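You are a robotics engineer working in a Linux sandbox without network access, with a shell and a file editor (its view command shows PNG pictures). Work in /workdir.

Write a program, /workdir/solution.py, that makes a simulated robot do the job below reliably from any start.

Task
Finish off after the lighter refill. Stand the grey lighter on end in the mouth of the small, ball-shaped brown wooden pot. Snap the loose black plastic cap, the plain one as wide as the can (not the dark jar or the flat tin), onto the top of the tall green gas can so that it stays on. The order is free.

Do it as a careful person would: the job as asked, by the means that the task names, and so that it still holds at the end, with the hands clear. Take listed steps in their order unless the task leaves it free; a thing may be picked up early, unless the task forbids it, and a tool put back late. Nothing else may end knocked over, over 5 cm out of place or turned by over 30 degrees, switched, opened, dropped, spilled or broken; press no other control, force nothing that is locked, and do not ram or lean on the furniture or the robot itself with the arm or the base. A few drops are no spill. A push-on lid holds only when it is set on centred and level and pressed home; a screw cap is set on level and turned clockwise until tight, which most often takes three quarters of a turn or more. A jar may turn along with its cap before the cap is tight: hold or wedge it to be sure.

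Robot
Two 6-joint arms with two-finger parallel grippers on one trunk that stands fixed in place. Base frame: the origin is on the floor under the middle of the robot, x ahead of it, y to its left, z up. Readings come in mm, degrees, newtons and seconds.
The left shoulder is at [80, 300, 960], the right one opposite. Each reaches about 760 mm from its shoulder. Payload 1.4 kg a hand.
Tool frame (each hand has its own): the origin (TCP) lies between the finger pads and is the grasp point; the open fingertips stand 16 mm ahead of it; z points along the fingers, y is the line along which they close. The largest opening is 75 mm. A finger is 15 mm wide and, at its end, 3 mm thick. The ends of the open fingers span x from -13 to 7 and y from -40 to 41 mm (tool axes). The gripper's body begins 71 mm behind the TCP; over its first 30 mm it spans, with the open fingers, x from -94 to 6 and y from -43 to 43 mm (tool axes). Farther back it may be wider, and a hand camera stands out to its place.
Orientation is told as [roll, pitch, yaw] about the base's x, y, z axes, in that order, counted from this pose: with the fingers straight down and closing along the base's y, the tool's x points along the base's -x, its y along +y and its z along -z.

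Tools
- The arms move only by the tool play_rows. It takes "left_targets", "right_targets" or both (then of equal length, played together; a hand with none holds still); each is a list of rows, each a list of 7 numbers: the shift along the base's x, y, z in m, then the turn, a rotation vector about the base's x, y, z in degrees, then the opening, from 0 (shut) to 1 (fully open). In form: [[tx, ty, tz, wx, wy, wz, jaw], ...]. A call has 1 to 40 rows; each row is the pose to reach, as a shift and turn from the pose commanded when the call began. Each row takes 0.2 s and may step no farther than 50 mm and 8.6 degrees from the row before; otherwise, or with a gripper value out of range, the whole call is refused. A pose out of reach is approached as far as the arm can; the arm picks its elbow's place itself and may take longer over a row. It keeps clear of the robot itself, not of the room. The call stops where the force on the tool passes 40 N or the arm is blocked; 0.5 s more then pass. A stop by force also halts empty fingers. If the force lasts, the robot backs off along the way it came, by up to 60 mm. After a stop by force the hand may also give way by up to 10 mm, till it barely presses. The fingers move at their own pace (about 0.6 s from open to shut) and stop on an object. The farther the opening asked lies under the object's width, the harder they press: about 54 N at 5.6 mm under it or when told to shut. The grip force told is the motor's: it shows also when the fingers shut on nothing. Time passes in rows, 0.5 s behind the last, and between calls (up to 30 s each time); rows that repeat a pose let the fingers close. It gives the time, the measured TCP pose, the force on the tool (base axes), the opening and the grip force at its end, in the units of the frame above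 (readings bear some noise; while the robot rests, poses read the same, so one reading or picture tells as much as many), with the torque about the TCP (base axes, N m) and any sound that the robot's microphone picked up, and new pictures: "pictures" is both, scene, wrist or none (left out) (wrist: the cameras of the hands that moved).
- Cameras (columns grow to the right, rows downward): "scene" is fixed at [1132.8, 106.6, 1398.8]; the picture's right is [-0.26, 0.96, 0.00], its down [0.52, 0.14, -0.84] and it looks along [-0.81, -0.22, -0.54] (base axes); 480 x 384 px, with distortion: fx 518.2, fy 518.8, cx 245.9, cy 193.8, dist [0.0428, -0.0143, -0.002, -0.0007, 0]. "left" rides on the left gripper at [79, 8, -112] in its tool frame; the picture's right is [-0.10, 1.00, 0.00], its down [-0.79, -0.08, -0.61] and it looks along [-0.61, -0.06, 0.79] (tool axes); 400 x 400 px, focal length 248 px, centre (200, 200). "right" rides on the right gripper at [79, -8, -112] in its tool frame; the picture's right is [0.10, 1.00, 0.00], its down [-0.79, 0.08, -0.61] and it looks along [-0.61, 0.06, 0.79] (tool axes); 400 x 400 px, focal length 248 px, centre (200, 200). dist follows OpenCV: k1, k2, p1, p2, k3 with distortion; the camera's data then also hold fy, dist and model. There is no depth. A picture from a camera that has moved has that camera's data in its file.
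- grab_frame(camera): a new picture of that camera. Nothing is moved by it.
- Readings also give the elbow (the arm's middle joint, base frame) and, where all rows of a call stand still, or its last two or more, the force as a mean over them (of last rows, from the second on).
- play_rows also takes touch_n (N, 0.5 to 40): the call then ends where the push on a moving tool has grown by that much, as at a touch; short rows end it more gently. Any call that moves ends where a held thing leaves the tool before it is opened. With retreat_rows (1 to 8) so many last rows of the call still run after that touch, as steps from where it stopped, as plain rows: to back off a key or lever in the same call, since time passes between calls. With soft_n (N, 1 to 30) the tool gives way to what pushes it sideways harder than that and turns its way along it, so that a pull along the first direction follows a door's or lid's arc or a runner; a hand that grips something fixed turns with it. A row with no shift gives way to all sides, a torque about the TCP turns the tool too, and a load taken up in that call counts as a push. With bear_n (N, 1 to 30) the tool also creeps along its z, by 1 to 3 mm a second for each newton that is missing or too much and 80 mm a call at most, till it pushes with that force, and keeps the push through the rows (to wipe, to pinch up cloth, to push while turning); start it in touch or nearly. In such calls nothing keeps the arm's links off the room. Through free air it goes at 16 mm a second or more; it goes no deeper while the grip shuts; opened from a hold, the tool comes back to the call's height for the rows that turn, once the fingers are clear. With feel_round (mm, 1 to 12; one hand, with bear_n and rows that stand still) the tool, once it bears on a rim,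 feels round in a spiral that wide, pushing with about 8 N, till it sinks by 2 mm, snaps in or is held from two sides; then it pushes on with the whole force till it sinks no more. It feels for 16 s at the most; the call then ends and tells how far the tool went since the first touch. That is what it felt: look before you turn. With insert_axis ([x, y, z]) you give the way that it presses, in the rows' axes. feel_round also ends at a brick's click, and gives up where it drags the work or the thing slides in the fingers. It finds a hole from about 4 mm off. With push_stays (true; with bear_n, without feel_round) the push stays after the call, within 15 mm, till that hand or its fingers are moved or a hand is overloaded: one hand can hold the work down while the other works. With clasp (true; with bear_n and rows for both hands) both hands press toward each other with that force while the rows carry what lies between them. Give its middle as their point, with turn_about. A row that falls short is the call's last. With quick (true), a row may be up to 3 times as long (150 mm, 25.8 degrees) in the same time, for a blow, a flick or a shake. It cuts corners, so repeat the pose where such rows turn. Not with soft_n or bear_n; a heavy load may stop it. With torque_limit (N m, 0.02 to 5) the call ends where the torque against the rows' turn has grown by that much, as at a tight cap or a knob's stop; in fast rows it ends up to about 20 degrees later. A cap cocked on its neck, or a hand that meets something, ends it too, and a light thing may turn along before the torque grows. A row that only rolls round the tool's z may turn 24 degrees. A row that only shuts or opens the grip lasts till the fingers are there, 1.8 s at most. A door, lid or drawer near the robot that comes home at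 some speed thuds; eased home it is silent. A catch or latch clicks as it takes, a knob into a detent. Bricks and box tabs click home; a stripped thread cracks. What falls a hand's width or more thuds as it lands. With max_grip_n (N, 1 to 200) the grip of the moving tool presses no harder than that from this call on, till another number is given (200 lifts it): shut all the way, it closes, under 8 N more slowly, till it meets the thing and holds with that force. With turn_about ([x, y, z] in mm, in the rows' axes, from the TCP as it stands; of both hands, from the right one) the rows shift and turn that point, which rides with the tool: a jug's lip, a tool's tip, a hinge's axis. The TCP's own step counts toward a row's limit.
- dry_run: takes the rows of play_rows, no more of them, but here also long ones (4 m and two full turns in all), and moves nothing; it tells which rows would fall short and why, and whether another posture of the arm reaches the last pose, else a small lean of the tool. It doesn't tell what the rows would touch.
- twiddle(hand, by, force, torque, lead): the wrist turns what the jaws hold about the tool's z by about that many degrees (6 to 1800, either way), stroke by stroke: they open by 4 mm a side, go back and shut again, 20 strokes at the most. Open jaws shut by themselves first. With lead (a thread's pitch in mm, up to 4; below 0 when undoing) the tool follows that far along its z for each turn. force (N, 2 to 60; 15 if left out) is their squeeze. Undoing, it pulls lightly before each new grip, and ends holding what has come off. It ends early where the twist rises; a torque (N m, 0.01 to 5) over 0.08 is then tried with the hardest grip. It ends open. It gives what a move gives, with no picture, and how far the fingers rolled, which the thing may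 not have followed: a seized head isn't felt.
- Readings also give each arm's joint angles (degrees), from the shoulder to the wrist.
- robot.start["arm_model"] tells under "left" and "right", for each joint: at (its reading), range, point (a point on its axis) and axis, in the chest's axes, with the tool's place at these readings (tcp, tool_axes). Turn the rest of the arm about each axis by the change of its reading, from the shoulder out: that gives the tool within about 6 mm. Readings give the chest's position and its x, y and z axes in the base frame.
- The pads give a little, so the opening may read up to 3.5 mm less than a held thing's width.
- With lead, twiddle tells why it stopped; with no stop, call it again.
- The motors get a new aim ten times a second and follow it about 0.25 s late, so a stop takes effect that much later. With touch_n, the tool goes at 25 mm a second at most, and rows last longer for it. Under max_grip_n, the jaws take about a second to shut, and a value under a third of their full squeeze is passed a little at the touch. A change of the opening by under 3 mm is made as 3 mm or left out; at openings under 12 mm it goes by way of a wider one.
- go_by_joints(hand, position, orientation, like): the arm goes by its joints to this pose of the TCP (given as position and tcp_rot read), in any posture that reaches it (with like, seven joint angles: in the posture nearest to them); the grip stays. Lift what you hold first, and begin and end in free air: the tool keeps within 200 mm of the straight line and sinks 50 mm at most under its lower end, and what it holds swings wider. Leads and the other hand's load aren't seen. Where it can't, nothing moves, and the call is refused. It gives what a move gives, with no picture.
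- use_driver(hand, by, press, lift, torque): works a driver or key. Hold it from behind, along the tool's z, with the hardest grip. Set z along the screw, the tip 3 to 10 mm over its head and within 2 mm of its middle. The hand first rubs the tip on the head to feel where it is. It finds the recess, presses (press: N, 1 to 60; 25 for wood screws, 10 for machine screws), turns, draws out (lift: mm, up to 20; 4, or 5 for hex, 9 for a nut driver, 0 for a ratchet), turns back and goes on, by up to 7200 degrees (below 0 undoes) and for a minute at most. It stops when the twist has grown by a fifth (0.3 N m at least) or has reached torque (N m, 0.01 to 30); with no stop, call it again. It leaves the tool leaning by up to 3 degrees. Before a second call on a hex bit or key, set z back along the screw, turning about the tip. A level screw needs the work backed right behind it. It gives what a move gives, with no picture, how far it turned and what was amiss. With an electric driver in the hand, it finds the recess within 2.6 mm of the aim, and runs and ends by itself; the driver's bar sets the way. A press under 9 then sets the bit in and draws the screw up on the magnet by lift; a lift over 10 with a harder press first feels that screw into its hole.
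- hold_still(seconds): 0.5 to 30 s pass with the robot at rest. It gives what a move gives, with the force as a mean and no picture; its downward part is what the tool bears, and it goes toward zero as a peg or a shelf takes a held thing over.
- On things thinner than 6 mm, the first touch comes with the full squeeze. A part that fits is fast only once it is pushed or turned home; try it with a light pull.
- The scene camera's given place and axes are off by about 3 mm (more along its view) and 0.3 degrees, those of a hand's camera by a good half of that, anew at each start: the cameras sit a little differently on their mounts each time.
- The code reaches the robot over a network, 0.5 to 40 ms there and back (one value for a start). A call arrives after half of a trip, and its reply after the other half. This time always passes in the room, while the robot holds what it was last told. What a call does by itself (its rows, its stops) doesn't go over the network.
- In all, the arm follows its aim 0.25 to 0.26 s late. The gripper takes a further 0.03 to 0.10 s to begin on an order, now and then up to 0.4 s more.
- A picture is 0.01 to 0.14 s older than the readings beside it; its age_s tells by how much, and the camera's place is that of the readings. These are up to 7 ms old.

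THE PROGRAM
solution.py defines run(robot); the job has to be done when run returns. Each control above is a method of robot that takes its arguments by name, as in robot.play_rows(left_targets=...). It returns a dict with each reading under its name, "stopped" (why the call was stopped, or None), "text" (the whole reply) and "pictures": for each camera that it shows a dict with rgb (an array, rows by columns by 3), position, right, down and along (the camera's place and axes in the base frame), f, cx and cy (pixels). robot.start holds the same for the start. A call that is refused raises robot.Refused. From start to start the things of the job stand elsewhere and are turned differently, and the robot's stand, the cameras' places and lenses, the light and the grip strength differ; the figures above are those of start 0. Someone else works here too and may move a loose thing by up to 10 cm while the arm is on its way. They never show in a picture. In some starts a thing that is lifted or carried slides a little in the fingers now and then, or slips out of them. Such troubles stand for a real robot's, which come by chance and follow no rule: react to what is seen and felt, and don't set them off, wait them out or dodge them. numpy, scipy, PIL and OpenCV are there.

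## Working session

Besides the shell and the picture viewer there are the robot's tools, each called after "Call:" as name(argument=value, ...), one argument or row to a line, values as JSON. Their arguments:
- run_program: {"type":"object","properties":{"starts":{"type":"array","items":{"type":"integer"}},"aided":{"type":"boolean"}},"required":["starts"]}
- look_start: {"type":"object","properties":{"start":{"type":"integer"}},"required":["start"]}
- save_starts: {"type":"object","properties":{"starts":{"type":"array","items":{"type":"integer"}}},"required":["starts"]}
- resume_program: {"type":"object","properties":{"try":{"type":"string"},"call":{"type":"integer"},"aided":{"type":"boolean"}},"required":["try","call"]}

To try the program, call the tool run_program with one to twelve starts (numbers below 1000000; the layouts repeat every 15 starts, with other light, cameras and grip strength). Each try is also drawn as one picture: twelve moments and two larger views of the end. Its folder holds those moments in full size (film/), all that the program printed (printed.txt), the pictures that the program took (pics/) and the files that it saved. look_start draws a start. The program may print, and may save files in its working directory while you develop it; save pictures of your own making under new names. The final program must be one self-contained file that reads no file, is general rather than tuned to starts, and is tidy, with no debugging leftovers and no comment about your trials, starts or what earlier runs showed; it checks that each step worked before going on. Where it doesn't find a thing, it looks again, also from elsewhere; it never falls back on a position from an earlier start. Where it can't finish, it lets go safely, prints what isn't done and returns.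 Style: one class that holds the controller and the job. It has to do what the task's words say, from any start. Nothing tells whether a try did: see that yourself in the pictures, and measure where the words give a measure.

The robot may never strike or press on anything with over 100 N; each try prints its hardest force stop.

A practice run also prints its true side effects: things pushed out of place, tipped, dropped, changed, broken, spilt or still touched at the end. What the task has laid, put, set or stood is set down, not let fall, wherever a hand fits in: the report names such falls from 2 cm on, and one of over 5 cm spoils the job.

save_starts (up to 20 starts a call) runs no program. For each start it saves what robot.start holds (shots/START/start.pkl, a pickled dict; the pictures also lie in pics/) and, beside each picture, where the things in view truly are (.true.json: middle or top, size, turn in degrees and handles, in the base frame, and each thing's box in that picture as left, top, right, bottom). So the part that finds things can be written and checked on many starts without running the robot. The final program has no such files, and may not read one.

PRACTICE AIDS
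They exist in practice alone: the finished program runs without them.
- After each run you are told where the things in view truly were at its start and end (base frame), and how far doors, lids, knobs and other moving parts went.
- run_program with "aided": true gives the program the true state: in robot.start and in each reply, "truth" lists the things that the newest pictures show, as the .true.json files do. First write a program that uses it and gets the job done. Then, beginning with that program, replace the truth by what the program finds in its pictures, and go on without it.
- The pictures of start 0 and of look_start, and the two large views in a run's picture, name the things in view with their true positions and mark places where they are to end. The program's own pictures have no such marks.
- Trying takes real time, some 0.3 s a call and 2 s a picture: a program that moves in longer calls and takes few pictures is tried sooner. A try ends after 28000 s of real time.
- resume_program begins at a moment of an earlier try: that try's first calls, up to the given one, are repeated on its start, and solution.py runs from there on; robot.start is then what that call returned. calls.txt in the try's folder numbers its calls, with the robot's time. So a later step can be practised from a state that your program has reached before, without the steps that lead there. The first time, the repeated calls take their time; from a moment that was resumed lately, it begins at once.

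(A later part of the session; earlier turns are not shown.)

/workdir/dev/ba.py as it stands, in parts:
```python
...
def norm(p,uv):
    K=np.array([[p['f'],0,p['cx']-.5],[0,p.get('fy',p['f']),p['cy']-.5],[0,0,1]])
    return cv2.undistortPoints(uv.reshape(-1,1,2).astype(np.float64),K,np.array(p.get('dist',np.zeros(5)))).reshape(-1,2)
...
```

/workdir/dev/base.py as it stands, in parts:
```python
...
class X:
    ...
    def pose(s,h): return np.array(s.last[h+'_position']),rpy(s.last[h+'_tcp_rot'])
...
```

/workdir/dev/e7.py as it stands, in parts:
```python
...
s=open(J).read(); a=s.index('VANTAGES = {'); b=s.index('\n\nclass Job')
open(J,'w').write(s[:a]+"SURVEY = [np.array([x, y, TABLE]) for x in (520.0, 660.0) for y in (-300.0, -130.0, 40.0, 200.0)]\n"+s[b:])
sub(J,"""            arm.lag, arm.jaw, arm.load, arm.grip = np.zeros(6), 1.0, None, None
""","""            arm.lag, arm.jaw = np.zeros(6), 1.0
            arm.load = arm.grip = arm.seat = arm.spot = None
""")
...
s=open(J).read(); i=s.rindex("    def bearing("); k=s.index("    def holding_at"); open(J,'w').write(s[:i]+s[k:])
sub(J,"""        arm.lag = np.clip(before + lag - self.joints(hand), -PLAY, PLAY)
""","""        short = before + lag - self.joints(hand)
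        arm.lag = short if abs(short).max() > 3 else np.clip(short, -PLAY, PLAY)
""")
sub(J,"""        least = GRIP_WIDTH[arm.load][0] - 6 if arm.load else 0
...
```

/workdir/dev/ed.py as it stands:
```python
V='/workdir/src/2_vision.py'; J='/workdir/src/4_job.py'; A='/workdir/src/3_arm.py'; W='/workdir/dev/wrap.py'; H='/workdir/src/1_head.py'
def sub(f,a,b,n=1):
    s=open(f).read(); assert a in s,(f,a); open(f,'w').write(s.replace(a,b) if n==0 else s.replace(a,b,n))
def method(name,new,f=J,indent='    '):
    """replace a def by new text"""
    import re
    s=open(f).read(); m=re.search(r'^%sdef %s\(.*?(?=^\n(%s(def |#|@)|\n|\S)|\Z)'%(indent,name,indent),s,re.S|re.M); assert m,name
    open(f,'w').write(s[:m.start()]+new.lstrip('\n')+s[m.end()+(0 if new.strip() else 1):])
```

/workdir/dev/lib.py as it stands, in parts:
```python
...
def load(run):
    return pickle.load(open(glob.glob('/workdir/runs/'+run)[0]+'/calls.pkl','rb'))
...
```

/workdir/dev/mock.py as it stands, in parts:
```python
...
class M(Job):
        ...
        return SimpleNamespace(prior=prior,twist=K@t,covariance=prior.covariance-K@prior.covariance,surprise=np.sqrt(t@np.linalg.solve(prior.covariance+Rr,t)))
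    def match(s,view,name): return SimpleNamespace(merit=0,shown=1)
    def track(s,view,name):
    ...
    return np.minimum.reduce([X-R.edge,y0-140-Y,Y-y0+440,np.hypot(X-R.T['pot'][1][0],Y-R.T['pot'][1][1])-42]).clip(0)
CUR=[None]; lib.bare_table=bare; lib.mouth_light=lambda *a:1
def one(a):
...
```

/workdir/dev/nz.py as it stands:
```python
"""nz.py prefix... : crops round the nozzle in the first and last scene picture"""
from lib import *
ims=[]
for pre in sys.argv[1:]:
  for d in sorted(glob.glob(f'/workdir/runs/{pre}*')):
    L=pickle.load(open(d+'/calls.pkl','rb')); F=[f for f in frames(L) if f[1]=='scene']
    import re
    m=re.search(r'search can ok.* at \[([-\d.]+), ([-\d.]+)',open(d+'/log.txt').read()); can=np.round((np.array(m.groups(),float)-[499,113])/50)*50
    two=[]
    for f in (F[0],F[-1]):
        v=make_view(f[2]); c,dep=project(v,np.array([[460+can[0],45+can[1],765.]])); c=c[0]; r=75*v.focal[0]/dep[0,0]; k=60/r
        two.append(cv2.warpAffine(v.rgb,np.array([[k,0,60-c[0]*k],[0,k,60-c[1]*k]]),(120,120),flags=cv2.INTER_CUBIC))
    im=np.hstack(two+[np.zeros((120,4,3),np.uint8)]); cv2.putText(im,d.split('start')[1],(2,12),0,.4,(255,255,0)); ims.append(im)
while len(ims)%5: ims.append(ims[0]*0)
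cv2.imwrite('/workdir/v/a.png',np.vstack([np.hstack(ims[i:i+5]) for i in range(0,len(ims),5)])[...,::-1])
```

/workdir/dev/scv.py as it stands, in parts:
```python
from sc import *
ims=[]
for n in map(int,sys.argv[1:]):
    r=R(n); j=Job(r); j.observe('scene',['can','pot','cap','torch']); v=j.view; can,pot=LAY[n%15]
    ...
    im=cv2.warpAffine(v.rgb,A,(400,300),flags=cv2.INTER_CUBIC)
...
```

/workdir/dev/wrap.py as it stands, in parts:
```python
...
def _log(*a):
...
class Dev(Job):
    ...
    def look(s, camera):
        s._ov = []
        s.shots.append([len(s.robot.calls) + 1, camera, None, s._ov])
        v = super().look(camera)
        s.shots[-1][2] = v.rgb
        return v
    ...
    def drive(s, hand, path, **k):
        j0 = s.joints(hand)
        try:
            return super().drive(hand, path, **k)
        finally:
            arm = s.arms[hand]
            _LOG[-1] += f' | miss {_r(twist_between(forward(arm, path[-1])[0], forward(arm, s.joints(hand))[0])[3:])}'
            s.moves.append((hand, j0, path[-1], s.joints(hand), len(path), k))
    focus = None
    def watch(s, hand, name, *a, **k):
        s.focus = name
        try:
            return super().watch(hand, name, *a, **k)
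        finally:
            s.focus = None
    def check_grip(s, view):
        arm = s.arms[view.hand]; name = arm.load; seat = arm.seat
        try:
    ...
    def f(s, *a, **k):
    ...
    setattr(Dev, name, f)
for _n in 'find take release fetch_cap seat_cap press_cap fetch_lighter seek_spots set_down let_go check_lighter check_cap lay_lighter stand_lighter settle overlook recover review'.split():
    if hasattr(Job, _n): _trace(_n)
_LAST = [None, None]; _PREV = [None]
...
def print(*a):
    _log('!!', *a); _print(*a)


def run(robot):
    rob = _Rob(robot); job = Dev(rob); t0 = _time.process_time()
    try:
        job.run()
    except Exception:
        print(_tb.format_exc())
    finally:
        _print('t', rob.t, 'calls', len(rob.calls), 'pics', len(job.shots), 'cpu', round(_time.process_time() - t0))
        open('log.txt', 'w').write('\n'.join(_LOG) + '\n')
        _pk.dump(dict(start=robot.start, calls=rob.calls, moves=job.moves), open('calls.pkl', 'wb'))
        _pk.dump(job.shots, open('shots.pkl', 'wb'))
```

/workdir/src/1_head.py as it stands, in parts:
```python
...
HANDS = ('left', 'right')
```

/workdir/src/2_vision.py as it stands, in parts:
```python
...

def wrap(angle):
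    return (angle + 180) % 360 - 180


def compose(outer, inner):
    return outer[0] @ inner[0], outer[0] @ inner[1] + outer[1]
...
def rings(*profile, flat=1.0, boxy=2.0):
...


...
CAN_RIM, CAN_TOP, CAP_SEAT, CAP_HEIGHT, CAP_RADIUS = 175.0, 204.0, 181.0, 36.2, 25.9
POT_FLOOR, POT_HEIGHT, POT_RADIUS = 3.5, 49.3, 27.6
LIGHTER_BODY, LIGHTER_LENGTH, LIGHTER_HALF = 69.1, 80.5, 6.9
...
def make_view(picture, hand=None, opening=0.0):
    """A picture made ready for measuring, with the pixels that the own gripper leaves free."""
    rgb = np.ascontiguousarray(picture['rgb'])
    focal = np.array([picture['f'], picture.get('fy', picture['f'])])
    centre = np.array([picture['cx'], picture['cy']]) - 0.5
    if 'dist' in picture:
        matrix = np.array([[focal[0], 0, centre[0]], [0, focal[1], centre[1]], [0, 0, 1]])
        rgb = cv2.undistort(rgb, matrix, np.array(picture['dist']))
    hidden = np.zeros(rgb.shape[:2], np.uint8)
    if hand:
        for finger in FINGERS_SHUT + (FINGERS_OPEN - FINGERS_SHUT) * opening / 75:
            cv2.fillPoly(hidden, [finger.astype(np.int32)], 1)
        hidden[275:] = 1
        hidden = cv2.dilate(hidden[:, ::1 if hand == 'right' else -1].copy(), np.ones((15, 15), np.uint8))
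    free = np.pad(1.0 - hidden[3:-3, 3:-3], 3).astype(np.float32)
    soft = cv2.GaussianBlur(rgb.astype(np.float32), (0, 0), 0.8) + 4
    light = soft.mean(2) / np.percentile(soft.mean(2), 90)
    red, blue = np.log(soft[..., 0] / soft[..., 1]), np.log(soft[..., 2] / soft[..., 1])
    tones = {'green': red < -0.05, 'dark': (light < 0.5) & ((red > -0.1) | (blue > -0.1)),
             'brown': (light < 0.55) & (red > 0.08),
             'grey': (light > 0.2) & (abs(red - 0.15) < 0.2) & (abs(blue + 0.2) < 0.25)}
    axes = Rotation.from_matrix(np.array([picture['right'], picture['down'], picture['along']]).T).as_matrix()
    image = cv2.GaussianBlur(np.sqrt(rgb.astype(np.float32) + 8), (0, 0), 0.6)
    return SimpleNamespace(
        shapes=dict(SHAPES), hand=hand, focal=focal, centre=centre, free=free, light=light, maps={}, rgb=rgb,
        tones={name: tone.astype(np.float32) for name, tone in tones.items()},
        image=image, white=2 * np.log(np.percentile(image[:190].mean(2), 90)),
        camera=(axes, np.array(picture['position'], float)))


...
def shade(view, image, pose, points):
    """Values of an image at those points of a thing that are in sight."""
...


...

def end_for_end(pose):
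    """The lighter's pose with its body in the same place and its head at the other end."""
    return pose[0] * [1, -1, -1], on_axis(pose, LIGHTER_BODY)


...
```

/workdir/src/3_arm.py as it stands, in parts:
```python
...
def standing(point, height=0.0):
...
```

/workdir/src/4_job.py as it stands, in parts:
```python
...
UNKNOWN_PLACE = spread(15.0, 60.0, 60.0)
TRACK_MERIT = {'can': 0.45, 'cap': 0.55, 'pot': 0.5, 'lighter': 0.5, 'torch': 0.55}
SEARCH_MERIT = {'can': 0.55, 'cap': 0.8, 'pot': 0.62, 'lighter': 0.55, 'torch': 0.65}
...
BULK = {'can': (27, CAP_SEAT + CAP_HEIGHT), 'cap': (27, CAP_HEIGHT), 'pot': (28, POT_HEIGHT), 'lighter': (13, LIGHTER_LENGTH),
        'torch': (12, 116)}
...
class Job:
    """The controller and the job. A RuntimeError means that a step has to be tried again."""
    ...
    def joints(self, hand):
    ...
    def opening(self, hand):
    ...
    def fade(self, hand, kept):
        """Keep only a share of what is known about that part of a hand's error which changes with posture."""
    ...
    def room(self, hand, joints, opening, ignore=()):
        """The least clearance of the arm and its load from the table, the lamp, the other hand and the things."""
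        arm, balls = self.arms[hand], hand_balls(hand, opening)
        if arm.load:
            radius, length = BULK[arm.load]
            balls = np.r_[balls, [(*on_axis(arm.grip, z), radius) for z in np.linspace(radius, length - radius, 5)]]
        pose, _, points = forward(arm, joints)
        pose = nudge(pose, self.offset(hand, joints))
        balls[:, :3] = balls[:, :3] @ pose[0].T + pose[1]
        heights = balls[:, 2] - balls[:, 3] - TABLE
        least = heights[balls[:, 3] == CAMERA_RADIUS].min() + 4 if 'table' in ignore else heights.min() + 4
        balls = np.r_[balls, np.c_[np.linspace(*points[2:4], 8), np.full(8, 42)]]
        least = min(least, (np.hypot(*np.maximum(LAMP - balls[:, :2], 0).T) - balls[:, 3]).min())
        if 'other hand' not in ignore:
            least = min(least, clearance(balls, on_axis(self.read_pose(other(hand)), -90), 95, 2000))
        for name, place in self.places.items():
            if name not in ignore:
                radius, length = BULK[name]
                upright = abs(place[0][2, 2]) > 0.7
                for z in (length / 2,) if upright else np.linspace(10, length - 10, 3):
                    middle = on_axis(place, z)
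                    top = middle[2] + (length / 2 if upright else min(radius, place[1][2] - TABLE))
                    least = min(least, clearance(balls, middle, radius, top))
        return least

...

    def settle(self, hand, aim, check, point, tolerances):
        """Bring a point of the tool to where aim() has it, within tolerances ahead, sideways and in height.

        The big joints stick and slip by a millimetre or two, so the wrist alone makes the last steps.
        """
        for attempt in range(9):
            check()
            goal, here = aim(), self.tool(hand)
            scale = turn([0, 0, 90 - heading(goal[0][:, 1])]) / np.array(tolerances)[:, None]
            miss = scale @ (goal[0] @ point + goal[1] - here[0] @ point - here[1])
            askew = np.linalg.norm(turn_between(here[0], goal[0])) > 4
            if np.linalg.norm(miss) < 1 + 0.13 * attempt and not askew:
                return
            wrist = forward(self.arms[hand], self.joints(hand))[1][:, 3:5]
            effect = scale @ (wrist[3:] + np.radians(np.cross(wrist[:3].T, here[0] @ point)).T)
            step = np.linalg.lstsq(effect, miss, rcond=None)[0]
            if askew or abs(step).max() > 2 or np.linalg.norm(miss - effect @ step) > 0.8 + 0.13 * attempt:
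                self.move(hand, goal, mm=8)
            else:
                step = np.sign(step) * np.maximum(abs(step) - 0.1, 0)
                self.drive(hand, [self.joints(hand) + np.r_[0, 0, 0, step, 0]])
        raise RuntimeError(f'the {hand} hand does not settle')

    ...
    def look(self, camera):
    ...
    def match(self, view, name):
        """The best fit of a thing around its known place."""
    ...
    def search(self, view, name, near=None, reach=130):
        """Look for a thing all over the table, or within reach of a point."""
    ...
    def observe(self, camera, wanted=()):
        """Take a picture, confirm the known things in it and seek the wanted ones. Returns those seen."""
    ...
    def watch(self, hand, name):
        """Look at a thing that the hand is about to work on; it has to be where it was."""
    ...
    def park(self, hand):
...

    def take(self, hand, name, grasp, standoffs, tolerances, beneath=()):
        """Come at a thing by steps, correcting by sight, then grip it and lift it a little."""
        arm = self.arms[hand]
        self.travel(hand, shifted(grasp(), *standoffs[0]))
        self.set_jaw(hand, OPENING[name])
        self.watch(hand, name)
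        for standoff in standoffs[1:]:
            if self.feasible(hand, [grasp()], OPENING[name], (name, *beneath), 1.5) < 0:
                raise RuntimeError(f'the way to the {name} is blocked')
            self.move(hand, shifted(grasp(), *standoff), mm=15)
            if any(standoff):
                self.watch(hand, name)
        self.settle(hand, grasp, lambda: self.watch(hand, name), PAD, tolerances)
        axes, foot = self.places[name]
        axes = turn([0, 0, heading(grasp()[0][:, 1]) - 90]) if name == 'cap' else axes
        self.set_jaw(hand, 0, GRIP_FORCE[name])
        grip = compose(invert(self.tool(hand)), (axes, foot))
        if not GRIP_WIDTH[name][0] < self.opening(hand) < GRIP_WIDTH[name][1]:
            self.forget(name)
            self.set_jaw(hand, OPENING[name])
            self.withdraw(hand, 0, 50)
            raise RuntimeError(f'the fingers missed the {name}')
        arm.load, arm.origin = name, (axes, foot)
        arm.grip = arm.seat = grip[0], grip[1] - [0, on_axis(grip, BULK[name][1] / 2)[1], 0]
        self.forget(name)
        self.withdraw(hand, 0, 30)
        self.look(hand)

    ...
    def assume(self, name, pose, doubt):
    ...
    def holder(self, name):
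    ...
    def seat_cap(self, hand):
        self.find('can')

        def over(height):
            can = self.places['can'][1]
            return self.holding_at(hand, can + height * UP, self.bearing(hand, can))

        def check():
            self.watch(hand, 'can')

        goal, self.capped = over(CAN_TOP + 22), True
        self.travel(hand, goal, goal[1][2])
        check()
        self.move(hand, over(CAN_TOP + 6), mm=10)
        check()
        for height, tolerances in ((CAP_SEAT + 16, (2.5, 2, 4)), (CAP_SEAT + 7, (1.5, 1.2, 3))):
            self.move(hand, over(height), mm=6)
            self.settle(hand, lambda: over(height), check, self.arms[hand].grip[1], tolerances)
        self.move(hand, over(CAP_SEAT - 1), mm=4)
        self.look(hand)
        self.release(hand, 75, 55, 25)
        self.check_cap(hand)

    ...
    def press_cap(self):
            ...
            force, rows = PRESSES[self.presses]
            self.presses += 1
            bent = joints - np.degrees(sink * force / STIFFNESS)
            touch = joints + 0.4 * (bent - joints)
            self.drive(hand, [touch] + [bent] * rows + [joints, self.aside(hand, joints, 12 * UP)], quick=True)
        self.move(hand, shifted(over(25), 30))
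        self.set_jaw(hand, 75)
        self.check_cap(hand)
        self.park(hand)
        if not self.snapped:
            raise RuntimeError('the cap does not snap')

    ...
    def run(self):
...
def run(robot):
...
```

```bash
cd /workdir; cat dev/sh.py | head -30; python3 dev/sh.py 033_start9 4 1 107-136
```

```text
"""sh.py rundir cols scale [first last | list] : overlay sheet -> v/a.png"""
import sys,pickle,glob,cv2,numpy as np
d=glob.glob('/workdir/runs/'+sys.argv[1])[0]; cols=int(sys.argv[2]); sc=float(sys.argv[3])
S=pickle.load(open(d+'/shots.pkl','rb'))
a=sys.argv[4:]
if a and '-' in a[0]:
    lo,hi=map(int,a[0].split('-')); S=[s for s in S if lo<=s[0]<=hi]
elif a: S=[s for s in S if s[0] in map(int,a)]
ims=[]
for n,cam,rgb,ov in S:
    if rgb is None: continue
    im=np.zeros((400,480 if any(s[1]=='scene' for s in S) else 400,3),np.uint8); im[:rgb.shape[0],:rgb.shape[1]]=rgb[:,:,::-1]
    if not any(s[1]=='scene' for s in S): im=im[:290]
    im=cv2.resize(im,None,fx=sc,fy=sc,interpolation=cv2.INTER_CUBIC)
    for name,ok,merit,parts in ov:
        col=(0,255,0) if ok else (0,0,255)
        for p in parts:
            for x,y in ((p[::2]+.5)*sc-.5):
                if abs(x)<5000 and abs(y)<5000: cv2.circle(im,(int(round(x)),int(round(y))),0,col,1)
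        if parts and (ok or merit>.2):
            x,y=np.clip(parts[0].mean(0)*sc,10,im.shape[1]-60); cv2.putText(im,f'{name[:3]}{merit:.2f}',(int(x),int(y)),0,.38,col)
    cv2.putText(im,f'{n} {cam}',(3,13),0,.45,(0,255,255)); ims.append(im)
while len(ims)%cols: ims.append(ims[0]*0)
cv2.imwrite('/workdir/v/a.png',np.vstack([np.hstack(ims[i:i+cols]) for i in range(0,len(ims),cols)]))
```

View /workdir/v/a.png

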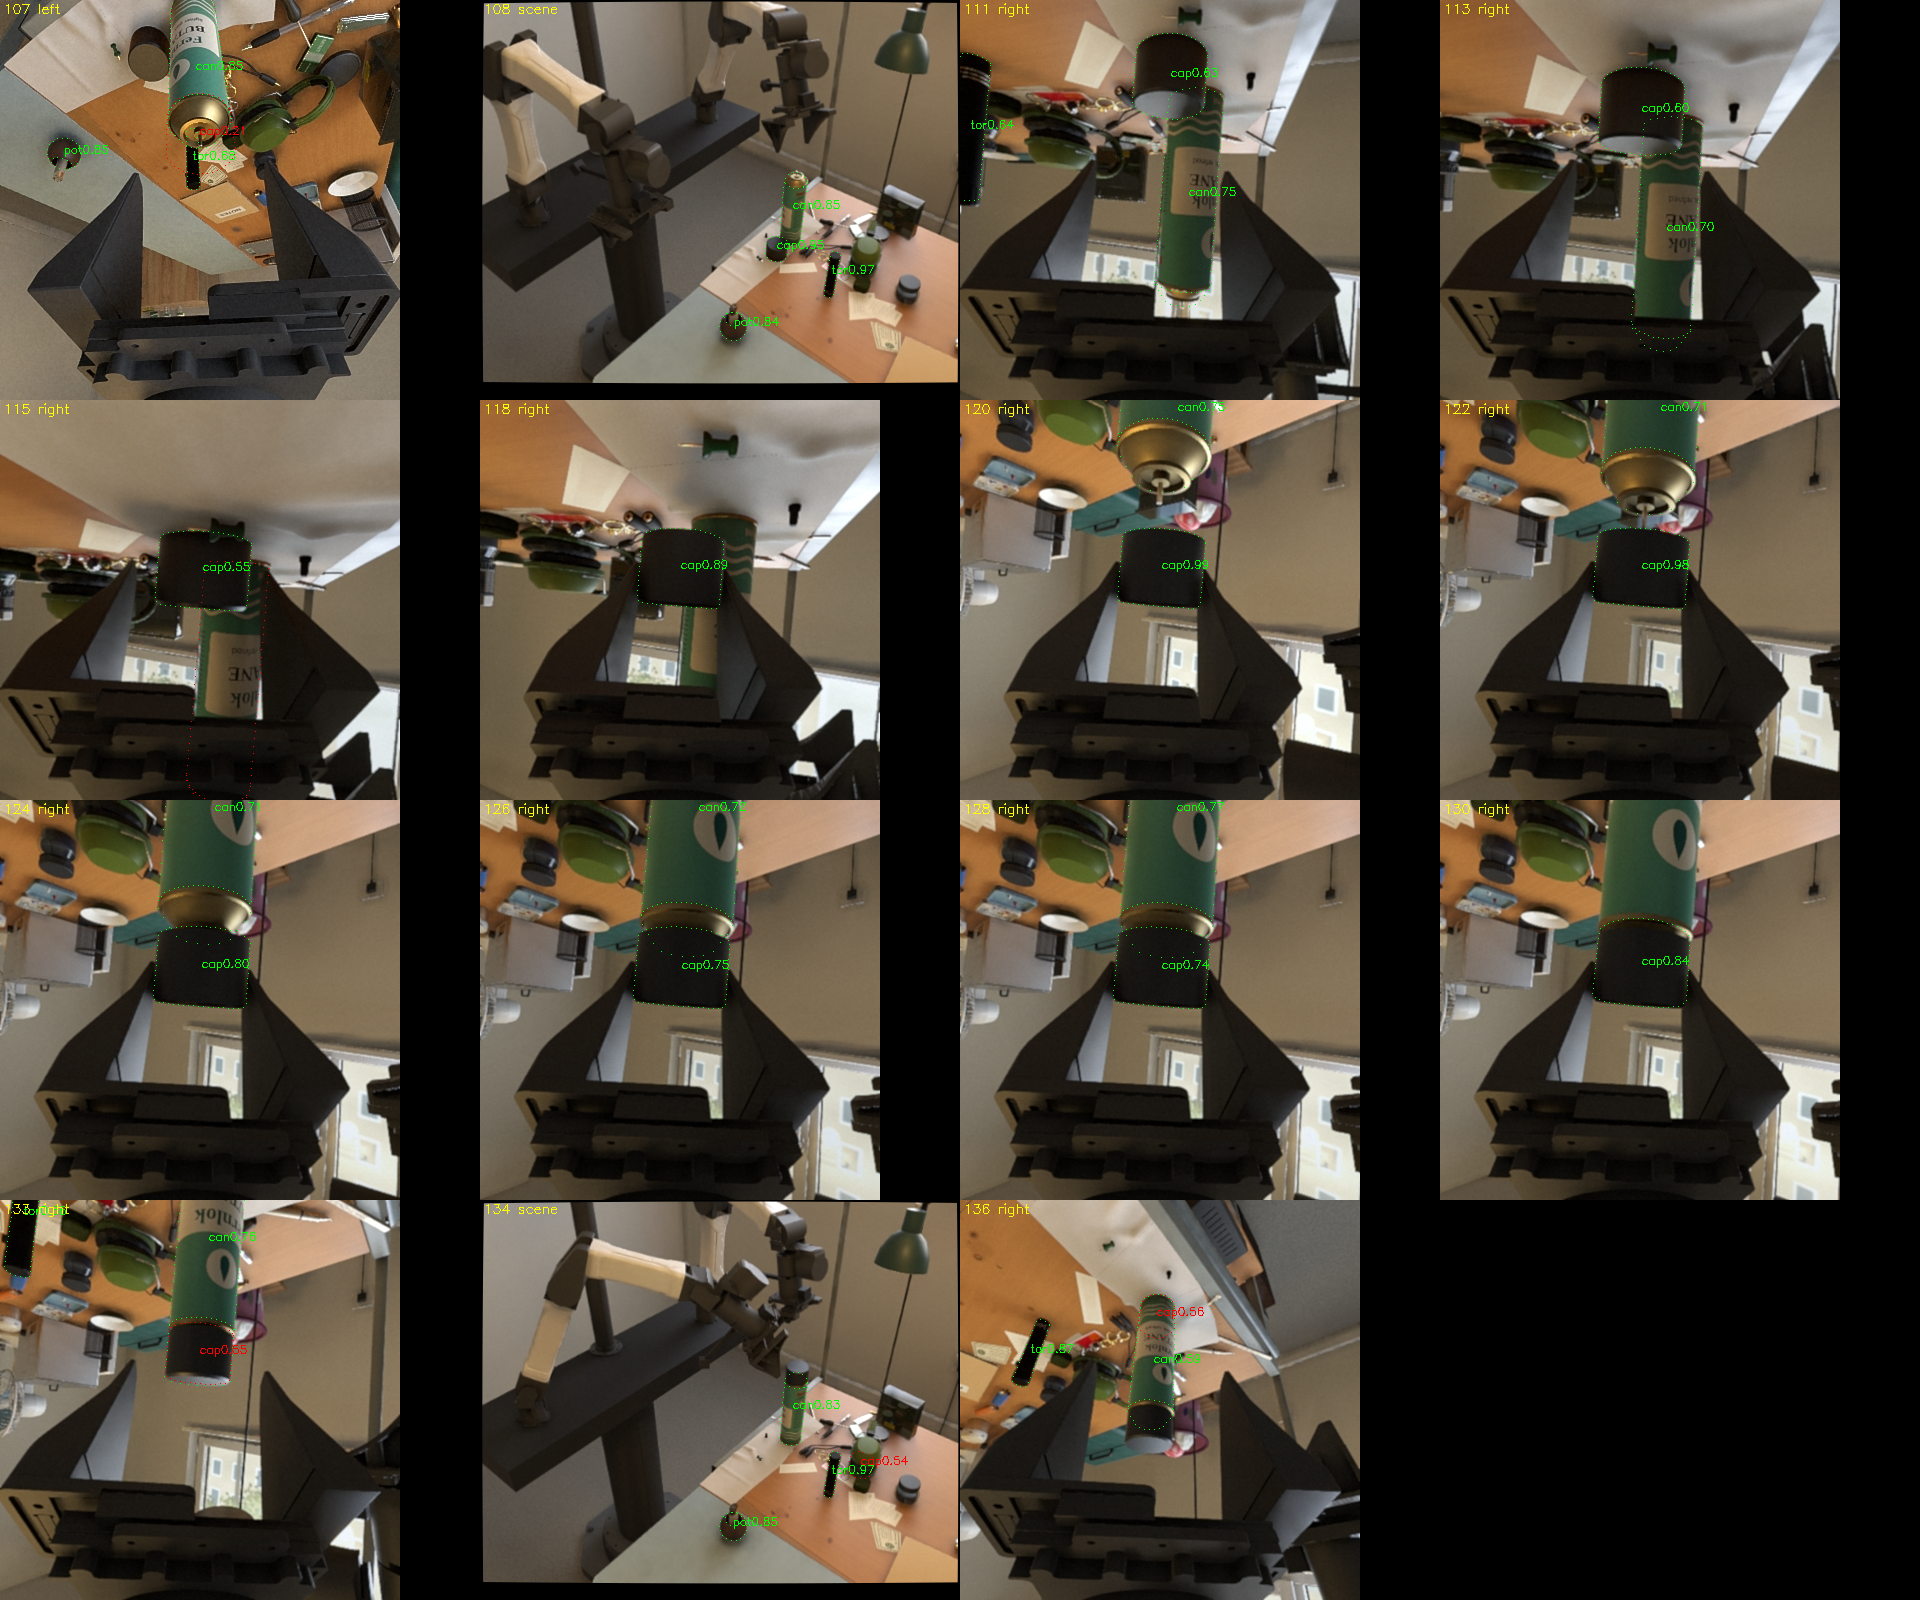

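```bash
cd /workdir; python3 - <<'E'
import glob,re,numpy as np
on=[];tab=[]
for d in sorted(glob.glob('runs/02[5-9]*')+glob.glob('runs/03*')):
    try: L=open(d+'/log.txt').read().split('\n')
    except: continue
    for l in L:
        m=re.search(r'\[(\d+) (\w+)\] track cap (\w+) merit ([\d.]+) m ([\d.]+) sh ([\d.]+).* at \[.*?, .*?, ([\d.]+)\]',l)
        if m and float(m.group(6))>.6:
            (on if float(m.group(7))>900 else tab).append((float(m.group(4)),float(m.group(5)),d[5:],m.group(1),m.group(2),m.group(3)))
print(len(on),np.percentile([o[0] for o in on],[5,25,50]));[print(o) for o in sorted(on)[:14]]
print(len(tab),np.percentile([o[0] for o in tab],[5,25,50]));[print(o) for o in sorted(tab)[:25]]
E
cat dev/sc.py dev/rp.py dev/lib.py
```

```text
132 [0.6755 0.74   0.76  ]
(0.18, 0.32, '033_start8', '98', 'left', 'NO')
(0.21, 0.36, '033_start9', '107', 'left', 'NO')
(0.55, 0.55, '033_start9', '133', 'right', 'NO')
(0.64, 0.64, '033_start8', '124', 'left', 'ok')
(0.66, 0.66, '025_start7', '87', 'left', 'ok')
(0.66, 0.69, '029_start877350', '92', 'left', 'ok')
(0.67, 0.67, '026_start8008', '100', 'left', 'ok')
(0.68, 0.68, '029_start515156', '88', 'left', 'ok')
(0.69, 0.69, '027_start404', '98', 'left', 'ok')
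(0.69, 0.69, '029_start310445', '91', 'left', 'ok')
(0.69, 0.69, '029_start999998', '83', 'left', 'ok')
(0.71, 0.71, '025_start10', '104', 'left', 'ok')
(0.71, 0.71, '025_start14', '87', 'left', 'ok')
(0.71, 0.71, '026_start5005', '79', 'left', 'ok')
440 [0.6  0.97 0.99]
(0.0, 0.04, '028_start4', '63', 'left', 'NO')
(0.0, 0.07, '028_start4', '68', 'left', 'NO')
(0.0, 0.18, '028_start4', '66', 'left', 'NO')
(0.36, 0.36, '029_start515156', '23', 'right', 'NO')
(0.36, 0.36, '033_start9', '22', 'right', 'NO')
(0.39, 0.39, '027_start101', '21', 'right', 'NO')
(0.4, 0.4, '027_start505', '21', 'right', 'NO')
(0.42, 0.42, '025_start9', '21', 'right', 'NO')
(0.45, 0.55, '025_start11', '35', 'right', 'NO')
(0.47, 0.47, '025_start10', '25', 'right', 'NO')
(0.47, 0.47, '026_start4019', '23', 'right', 'NO')
(0.48, 0.48, '026_start7027', '20', 'right', 'NO')
(0.48, 0.48, '029_start456787', '21', 'right', 'NO')
(0.52, 0.52, '029_start999998', '22', 'right', 'NO')
(0.53, 0.53, '029_start734512', '21', 'right', 'NO')
(0.54, 0.54, '028_start2', '48', 'right', 'NO')
(0.55, 0.55, '033_start9', '115', 'right', 'ok')
(0.56, 0.56, '028_start3', '120', 'right', 'ok')
(0.57, 0.57, '025_start7', '21', 'right', 'ok')
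(0.57, 0.57, '033_start7', '23', 'right', 'ok')
(0.59, 0.59, '028_start3', '124', 'right', 'ok')
(0.6, 0.6, '028_start3', '122', 'right', 'ok')
(0.6, 0.6, '033_start9', '113', 'right', 'ok')
(0.61, 0.61, '025_start12', '22', 'right', 'ok')
(0.61, 0.61, '033_start8', '46', 'right', 'ok')
"""sc.py : first scene search on all saved starts; prints misses, wrong finds and low merits"""
from lib import *
import lib,json,os
def truth(s):
    d=json.load(open(f'/workdir/shots/{s}/pics/000_scene.true.json')); d=d if isinstance(d,list) else next(v for v in d.values() if isinstance(v,list))
    return {t['name']:t for t in d}
LAY={s:(np.array(truth(s)['butane can']['centre'][:2],float),np.array(truth(s)['small wooden pot']['centre'][:2],float)) for s in range(15)}
class R:
    def __init__(s,n): s.start=pickle.load(open(f'/workdir/shots/{n}/start.pkl','rb'))
    def grab_frame(s,camera): return s.start
_l=lib.locate; M={}
def loc(view,name,*a,**k):
    f=M[name]=_l(view,name,*a,**k); return f
lib.locate=loc
def one(n):
    r=R(n); j=Job(r); j.observe('scene',['can','pot','cap','torch']); can,pot=LAY[n%15]; o=[]
    for name,p in dict(can=can,pot=pot,cap=can+[101,-163],torch=can+[166,-96]).items():
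        e=np.hypot(*(M[name].pose[1][:2]-p))
        if name not in j.places: o.append(f'{name} miss {M[name].merit:.2f} e{e:.0f}')
        elif np.hypot(*(j.places[name][1][:2]-p))>15: o.append(f'{name} WRONG {M[name].merit:.2f} {j.places[name][1][:2].round()} e{e:.0f}')
    return n,r.start['pictures']['scene']['position'].round(),o
if __name__=='__main__':
    from multiprocessing import Pool
    A=Pool(2).map(one,sorted(int(d) for d in os.listdir('/workdir/shots')))
    for a in A:
        if a[2]: print(*a)
    print(len(A))
"""offline replay helper"""
from lib import *
class Rep:
    Refused=ValueError
    def __init__(s,L): s.start=L['start']; s.pic=None
    def grab_frame(s,camera): return {'pictures':{camera:s.pic}}
def age(j,hand,rd):
    start=j.joints(hand); j.reading=rd
    kept=np.exp(-np.linalg.norm(j.joints(hand)-start)/60); local=slice(SLOTS[hand].start+6,SLOTS[hand].stop)
    j.state[local]*=kept; j.covariance[local]*=kept; j.covariance[:,local]*=kept; j.covariance[local,local]+=(1.02-kept**2)*LOCAL_ERROR
import pickle,glob,sys,numpy as np
for f in sorted(glob.glob('/workdir/src/*.py')): exec(compile(open(f).read(),f,'exec'))
np.set_printoptions(precision=2,suppress=True,linewidth=200)
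def load(run):
    return pickle.load(open(glob.glob('/workdir/runs/'+run)[0]+'/calls.pkl','rb'))
def rpose(o,hand):
    return Rotation.from_euler('xyz',o[hand+'_tcp_rot'],degrees=True).as_matrix()@DOWNWARD,np.array(o[hand+'_position'],float)
def frames(L):
    """(n, camera, picture, reading, truth)"""
    rd=L['start']; out=[]
    for i,(n,k,o) in enumerate(L['calls']):
        if n=='grab_frame': out.append((i+1,k['camera'],o['pictures'][k['camera']],rd,{t['name']:t for t in o.get('truth') or []}))
        else: rd=o
    return out
def toolviews(L):
    """views with camera in the tool frame"""
    mount={h:((np.eye(3),np.zeros(3)),.5) for h in HANDS}; V={}
    for n,cam,p,rd,tr in frames(L):
        if cam=='scene': continue
        w=rd[cam+'_grip_width']; v=make_view(p,cam,w); told=compose(invert(rpose(rd,cam)),v.camera)
        if w>73 and mount[cam][1]<.9:
            f=measure_mount(p,told,w)
            if f.match>mount[cam][1]: mount[cam]=(invert(f.pose),f.match)
        v.camera=compose(mount[cam][0],told); v.w=w; v.rd=rd; v.tr=tr; V[n]=v
    return V
```

```bash
cd /workdir; cat > dev/oc.py <<'E'
"""oc.py : merit of the cap on the can in the scene picture, bare and capped"""
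from lib import *
import lib,os
class R:
    def __init__(s,st): s.start=st; s.pic=st
    def grab_frame(s,camera): return s.pic
def merit(j):
    j.assume('cap',standing(j.places['can'][1],CAP_SEAT),1.0); f=j.match(j.look('scene'),'cap'); return round(f.merit,2),round(f.surprise,1)
def one(a):
    if a.isdigit(): st=pickle.load(open(f'/workdir/shots/{a}/start.pkl','rb')); end=None
    else:
        L=load(a); st=L['start']; end=L['calls'][-1][2]
        if 'scene' not in (end.get('pictures') or {}): return None
    r=R(st); j=Job(r); j.observe('scene',['can'])
    if 'can' not in j.places: return None
    if end: r.pic=end; j.capped=True; j.observe('scene')
    return (not a.isdigit(),*merit(j),a)
if __name__=='__main__':
    from multiprocessing import Pool
    A=Pool(2).map(one,os.listdir('/workdir/shots')+[d for d in os.listdir('/workdir/runs') if d[:3] in('025','026','027','029','033')])
    A=[a for a in A if a]
    print(sorted([a[1:] for a in A if not a[0]])[-6:]); print(sorted([a[1:] for a in A if a[0]]))
E
cd dev; OMP_NUM_THREADS=1 python3 oc.py
```

```text
[(np.float64(0.4), np.float64(4.1), '474'), (np.float64(0.4), np.float64(4.5), '739'), (np.float64(0.43), np.float64(3.3), '651'), (np.float64(0.49), np.float64(4.1), '10'), (np.float64(0.55), np.float64(4.4), '12'), (np.float64(0.57), np.float64(3.8), '684')]
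[(np.float64(0.36), np.float64(1.4), '033_start9'), (np.float64(0.52), np.float64(0.4), '025_start11'), (np.float64(0.53), np.float64(0.4), '033_start8'), (np.float64(0.55), np.float64(0.7), '025_start8'), (np.float64(0.57), np.float64(0.9), '026_start3003'), (np.float64(0.59), np.float64(0.0), '026_start8008'), (np.float64(0.59), np.float64(0.4), '029_start456787'), (np.float64(0.6), np.float64(0.3), '029_start91283'), (np.float64(0.62), np.float64(0.4), '025_start9'), (np.float64(0.62), np.float64(0.7), '025_start14'), (np.float64(0.62), np.float64(0.8), '025_start5'), (np.float64(0.63), np.float64(0.3), '025_start7'), (np.float64(0.63), np.float64(0.7), '027_start303'), (np.float64(0.64), np.float64(0.4), '026_start7027'), (np.float64(0.64), np.float64(0.5), '026_start4019'), (np.float64(0.64), np.float64(0.6), '026_start1001'), (np.float64(0.65), np.float64(0.4), '029_start47109'), (np.float64(0.66), np.float64(0.2), '026_start5005'), (np.float64(0.66), np.float64(0.3), '033_start7'), (np.float64(0.68), np.float64(0.3), '025_start0'), (np.float64(0.69), np.float64(0.4), '026_start6006'), (np.float64(0.72), np.float64(0.3), '029_start58213'), (np.float64(0.72), np.float64(0.4), '027_start505'), (np.float64(0.75), np.float64(0.5), '029_start734512'), (np.float64(0.76), np.float64(0.7), '025_start12'), (np.float64(0.82), np.float64(0.4), '029_start999998'), (np.float64(0.84), np.float64(0.5), '027_start202'), (np.float64(0.85), np.float64(0.5), '029_start642094'), (np.float64(0.86), np.float64(0.2), '027_start606'), (np.float64(0.86), np.float64(0.9), '029_start877350'), (np.float64(0.93), np.float64(0.4), '029_start310445'), (np.float64(0.94), np.float64(0.3), '026_start2002'), (np.float64(0.94), np.float64(0.3), '029_start120001'), (np.float64(0.94), np.float64(0.5),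 '027_start404'), (np.float64(0.95), np.float64(0.4), '029_start203967'), (np.float64(0.96), np.float64(0.3), '033_start6'), (np.float64(0.97), np.float64(0.4), '025_start10'), (np.float64(0.98), np.float64(0.2), '027_start101'), (np.float64(0.99), np.float64(0.4), '025_start6'), (np.float64(0.99), np.float64(0.7), '029_start515156')]
```

```bash
cd /workdir; cat > dev/oc2.py <<'E'
"""oc2.py : merit of the cap on the can in wrist pictures (open hand), bare and capped"""
from lib import *
import lib,os,re
class R:
    def __init__(s,st): s.start=st; s.pic=st
    def grab_frame(s,camera): return s.pic
def one(a):
    L=load(a); r=R(L['start']); j=Job(r); j.observe('scene',['can','pot','torch']); out=[]
    log=open(f'/workdir/runs/{a}/log.txt').read()
    on=[int(m.group(1)) for m in re.finditer(r'\[(\d+) \w+\] track cap \w+ merit (0.[4-9]|1).* at \[.*?, .*?, 9',log)]
    if 'can' not in j.places or not on: return out
    for i,(n,k,o) in enumerate(L['calls']):
        if n!='grab_frame':
            q={h:j.joints(h) for h in HANDS}; j.reading=o
            for h in HANDS:
                d=np.linalg.norm(j.joints(h)-q[h])
                if d>.3: j.fade(h,np.exp(-d/60))
        elif k['camera']!='scene' and (j.opening(k['camera'])>73 or j.opening(k['camera'])<5 or 35<j.opening(k['camera'])<40):
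            r.pic=o; j.capped=i+1>=on[0]
            if 'can' in j.observe(k['camera']):
                j.assume('cap',standing(j.places['can'][1],CAP_SEAT),1.0); f=j.match(j.view,'cap'); p=j.places.pop('cap')
                if f.shown>.6: out.append((j.capped,round(float(f.merit),2),round(float(f.match),2),round(float(f.surprise),1),int(np.linalg.norm(p[1]-j.view.camera[1])),a,i+1))
    return out
if __name__=='__main__':
    from multiprocessing import Pool
    A=sum(Pool(2).map(one,[d for d in os.listdir('/workdir/runs') if d[:3] in('025','026','027','028','029','033')]),[])
    B=sorted(a[1:] for a in A if not a[0]); C=sorted(a[1:] for a in A if a[0])
    print(len(B),*B[-12:],sep='\n'); print(len(C),*C[:12],sep='\n')
E
cd dev; time OMP_NUM_THREADS=1 python3 oc2.py
```

```text
42
(0.58, 0.58, 0.5, 297, '029_start310445', 3)
(0.58, 0.7, 1.5, 305, '029_start120001', 3)
(0.6, 0.68, 0.6, 302, '028_start4', 3)
(0.65, 0.65, 0.9, 302, '027_start202', 3)
(0.65, 0.65, 1.3, 303, '026_start6006', 3)
(0.66, 0.66, 1.3, 298, '029_start47109', 3)
(0.66, 0.71, 1.7, 301, '029_start203967', 3)
(0.69, 0.75, 0.8, 304, '028_start1', 3)
(0.72, 0.72, 1.0, 302, '026_start3003', 3)
(0.73, 0.73, 0.7, 313, '028_start1', 24)
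(0.73, 0.73, 1.2, 301, '027_start606', 3)
(0.8, 0.8, 2.1, 299, '028_start3', 3)
256
(0.31, 0.31, 2.2, 288, '033_start9', 138)
(0.33, 0.33, 1.7, 287, '033_start9', 168)
(0.47, 0.47, 0.5, 288, '033_start9', 183)
(0.47, 0.47, 0.5, 290, '033_start9', 153)
(0.55, 0.55, 0.7, 282, '033_start9', 181)
(0.55, 0.55, 1.5, 205, '033_start9', 133)
(0.58, 0.58, 0.7, 283, '033_start9', 151)
(0.58, 0.58, 1.0, 284, '033_start9', 136)
(0.64, 0.64, 0.6, 263, '033_start9', 185)
(0.65, 0.65, 0.6, 186, '026_start8008', 94)
(0.66, 0.66, 0.7, 283, '033_start9', 166)
(0.66, 0.66, 1.1, 205, '025_start7', 87)
real	3m30.156s
user	6m22.146s
sys	0m16.695s
```

```bash
cd /workdir; python3 - <<'E'
s=open('dev/oc2.py').read()
s=s.replace("if f.shown>.6: out.append((j.capped,round(float(f.merit),2),round(float(f.match),2),round(float(f.surprise),1),int(np.linalg.norm(p[1]-j.view.camera[1])),a,i+1))",
"if f.shown>.6: out.append((j.capped,float(f.merit),float(f.surprise),a,i+1,o['pictures'][k['camera']],k['camera'],j.opening(k['camera']),j.view.camera,p,f.pose))")
s=s[:s.index("    B=sorted")]+"    pickle.dump(A,open('oc2.pkl','wb'))\n"
open('dev/oc2.py','w').write(s)
E
cd dev; time OMP_NUM_THREADS=1 python3 oc2.py; cat > oc3.py <<'E'
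from lib import *
A=pickle.load(open('oc2.pkl','rb')); R={True:[],False:[]}
for capped,merit,sur,a,n,pic,cam,w,camera,p,fp in A:
    v=make_view(pic,cam,w); v.camera=camera
    eye=camera[1]-p[1]; dome=rings((21,4),(19,7),(17,9)); dome=dome[dome[:,:2]@eye[:2]>0]
    c=2*np.log(shade(v,v.image,p,dome)); l=shade(v,v.light,p,dome)
    if len(l)<20: continue
    R[capped].append((np.median(c[:,0]-c[:,2]),np.median(l),np.percentile(l,85),merit))
for k in R: print(k,len(R[k])); print(np.percentile(R[k],[0,2,10,50,90,98,100],axis=0).T)
E
python3 oc3.py
```

```text
True 256
[[-0.14 -0.1  -0.05  0.04  0.14  0.22  0.25]
 [ 0.14  0.15  0.21  0.25  0.27  0.28  0.28]
 [ 0.18  0.19  0.3   0.32  0.33  0.35  0.37]
 [ 0.31  0.55  0.7   0.77  0.85  0.88  0.92]]
False 42
[[0.5  0.55 0.59 0.71 0.79 0.82 0.85]
 [0.43 0.43 0.48 0.51 0.54 0.57 0.6 ]
 [0.68 0.75 0.79 0.85 0.95 1.04 1.04]
 [0.08 0.17 0.21 0.44 0.69 0.75 0.8 ]]
real	2m57.111s
user	5m23.769s
sys	0m14.417s
```

```bash
cd /workdir; cp -r src keep/src_033; cd dev; python3 - <<'E'
from ed import *
sub(V,'''def end_for_end(pose):''','''def shoulder_hidden(view, pose):
    """Whether something colourless covers the can's brass shoulder."""
    eye, shoulder = (view.camera[1] - pose[1]) @ pose[0], rings((21, 185), (19, 188), (17, 190))
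    colour = shade(view, view.image, pose, shoulder[shoulder[:, :2] @ eye[:2] > 0])
    return len(colour) >= 20 and np.median(colour[:, 0] / colour[:, 2]) < 1.21


def end_for_end(pose):''')
sub(J,"'cap': 0.55, 'pot': 0.5, 'lighter': 0.5,","'cap': 0.45, 'pot': 0.5, 'lighter': 0.5,")
method('check_cap','''
    def check_cap(self, hand):
        """See that the cap sits on the can, level and centred."""
        self.watch(hand, 'can')
        self.assume('cap', standing(self.places['can'][1], CAP_SEAT), 1.0)
        self.capped = shoulder_hidden(self.view, self.places['can']) and self.match(self.view, 'cap').merit > 0.3
        del self.places['cap']
        if not self.capped:
            self.snapped = False
            raise RuntimeError('the cap is not on the can')
''')
sub(V,"maps={}, rgb=rgb,","maps={},")
sub(H,'''def wrap(angle):
    return (angle + 180) % 360 - 180


''','')
sub(J,"tolerances, beneath=()):","tolerances):")
sub(J,"(name, *beneath), 1.5)","(name,), 1.5)")
sub(J,'''                self.park(hand)
        self.observe('scene')
''','''                self.park(hand)
''')
sub(J,'''                radius, length = BULK[name]
                upright''','''                radius, length = BULK[name]
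                if name == 'pot' and self.potted and not self.holder('lighter'):
                    length = POT_FLOOR + LIGHTER_LENGTH
                upright''')
sub(W,"s.shots[-1][2] = v.rgb","s.shots[-1][2] = np.clip(np.square(v.image) - 8, 0, 255).astype(np.uint8)")
sub(W,'''        job.run()
''','''        job.run()
        job.observe('scene')
''')
sub(W,'''    focus = None
''','''    def check_cap(s, hand):
        _log('== check_cap')
        try:
            return super().check_cap(hand)
        finally:
            _log(f'   ONCAN {s.capped} merit {_LAST[0].merit:.2f}')
    focus = None
''')
sub(W," check_lighter check_cap lay_lighter"," check_lighter lay_lighter")
E
cd ..; grep -n "wrap(" src/*; awk 'length>120{print FILENAME":"FNR": "length}' src/*.py; sed -i 's/lib.mouth_light=lambda \*a:1/lib.mouth_light=lambda *a:1; lib.shoulder_hidden=lambda *a:CUR[0].T["cap"][1][2]>900/; s/def match(s,view,name): return SimpleNamespace(merit=0,shown=1)/def match(s,view,name): return SimpleNamespace(merit=1 if name=="cap" else 0,shown=1)/' dev/mock.py
```

```text
src/2_vision.py:25:def wrap(angle):
src/2_vision.py:353: 121
src/2_vision.py:358: 122
src/3_arm.py:55: 130
src/4_job.py:11: 126
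src/4_job.py:333: 129
src/4_job.py:494: 122
src/4_job.py:605: 121
src/4_job.py:648: 125
src/4_job.py:679: 132Traceback (most recent call last):
  File "<stdin>", line 23, in <module>
  File "/workdir/dev/ed.py", line 3, in sub
    s=open(f).read(); assert a in s,(f,a); open(f,'w').write(s.replace(a,b) if n==0 else s.replace(a,b,n))
                             ^^^^^^
AssertionError: ('/workdir/src/1_head.py', 'def wrap(angle):\n    return (angle + 180) % 360 - 180\n\n\n')
```

```bash
cd /workdir/dev; python3 - <<'E'
from ed import *
sub(V,'''def wrap(angle):
    return (angle + 180) % 360 - 180


''','')
sub(J,"tolerances, beneath=()):","tolerances):")
sub(J,"(name, *beneath), 1.5)","(name,), 1.5)")
sub(J,'''                self.park(hand)
        self.observe('scene')
''','''                self.park(hand)
''')
sub(J,'''                radius, length = BULK[name]
                upright''','''                radius, length = BULK[name]
                if name == 'pot' and self.potted and not self.holder('lighter'):
                    length = POT_FLOOR + LIGHTER_LENGTH
                upright''')
sub(W,"s.shots[-1][2] = v.rgb","s.shots[-1][2] = np.clip(np.square(v.image) - 8, 0, 255).astype(np.uint8)")
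sub(W,'''        job.run()
''','''        job.run()
        job.observe('scene')
''')
sub(W,'''    focus = None
''','''    def check_cap(s, hand):
        _log('== check_cap')
        try:
            return super().check_cap(hand)
        finally:
            _log(f'   ONCAN {s.capped} merit {_LAST[0].merit:.2f}')
    focus = None
''')
sub(W," check_lighter check_cap lay_lighter"," check_lighter lay_lighter")
E
cd ..; grep -n "wrap(" src/* dev/wrap.py dev/mock.py dev/fault.py; awk 'length>120{print FILENAME":"FNR": "$0}' src/*.py; grep -n "rgb" dev/nz.py dev/sw.py dev/scv.py
```

```text
src/2_vision.py:349:         if len(fits) < max(12, len(guesses) // 100) and sum(np.linalg.norm(pose[1] - place) < 25 for place in tried) < 4:
src/2_vision.py:354:             fits += [rated((pose[0], on_axis(pose, z))) for pose in (fit.pose, end_for_end(fit.pose)) for z in (-8, 0, 8)]
src/3_arm.py:55:     chains = [[(-44, 0, -110, 36), (-44, 0, -230, 38)], [(6, 0, -110, 12), (79, lens, -112, 12), (79, lens, -112, CAMERA_RADIUS)]]
src/4_job.py:11: BULK = {'can': (27, CAP_SEAT + CAP_HEIGHT), 'cap': (27, CAP_HEIGHT), 'pot': (28, POT_HEIGHT), 'lighter': (13, LIGHTER_LENGTH),
src/4_job.py:335:                 pose=guess, covariance=self.expectation(view, name, guess).covariance * np.outer(*[[1, 1, 0, 0, 0, 1]] * 2)), 4)]
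src/4_job.py:496:                 can + (CAP_SEAT + z) * UP, self.bearing(hand, can), pitch) for z in (12, 45)], 75, ('can', 'cap'), 3) > 0]
src/4_job.py:607:         return pinch(on_axis(pose, distance) - (4.3 - 0.27 * abs(lean)) * UP, heading(pose[0][:, 2]) + flip, pitch, lean)
src/4_job.py:650:                 cost = 0.4 * xs[i] + 0.03 * abs(ys[j] + 260) - min(border, 42) + 0.5 * abs(abs(swing) - 86) + 5 * (swing < 0)
src/4_job.py:681:             poses = [shifted(self.holding_at(hand, pot + z * UP, yaw), back) for z, back in ((POT_FLOOR + 2, 0), (65, 0), (65, 50))]
dev/nz.py:12:        two.append(cv2.warpAffine(v.rgb,np.array([[k,0,60-c[0]*k],[0,k,60-c[1]*k]]),(120,120),flags=cv2.INTER_CUBIC))
dev/scv.py:6:    im=cv2.warpAffine(v.rgb,A,(400,300),flags=cv2.INTER_CUBIC)
```

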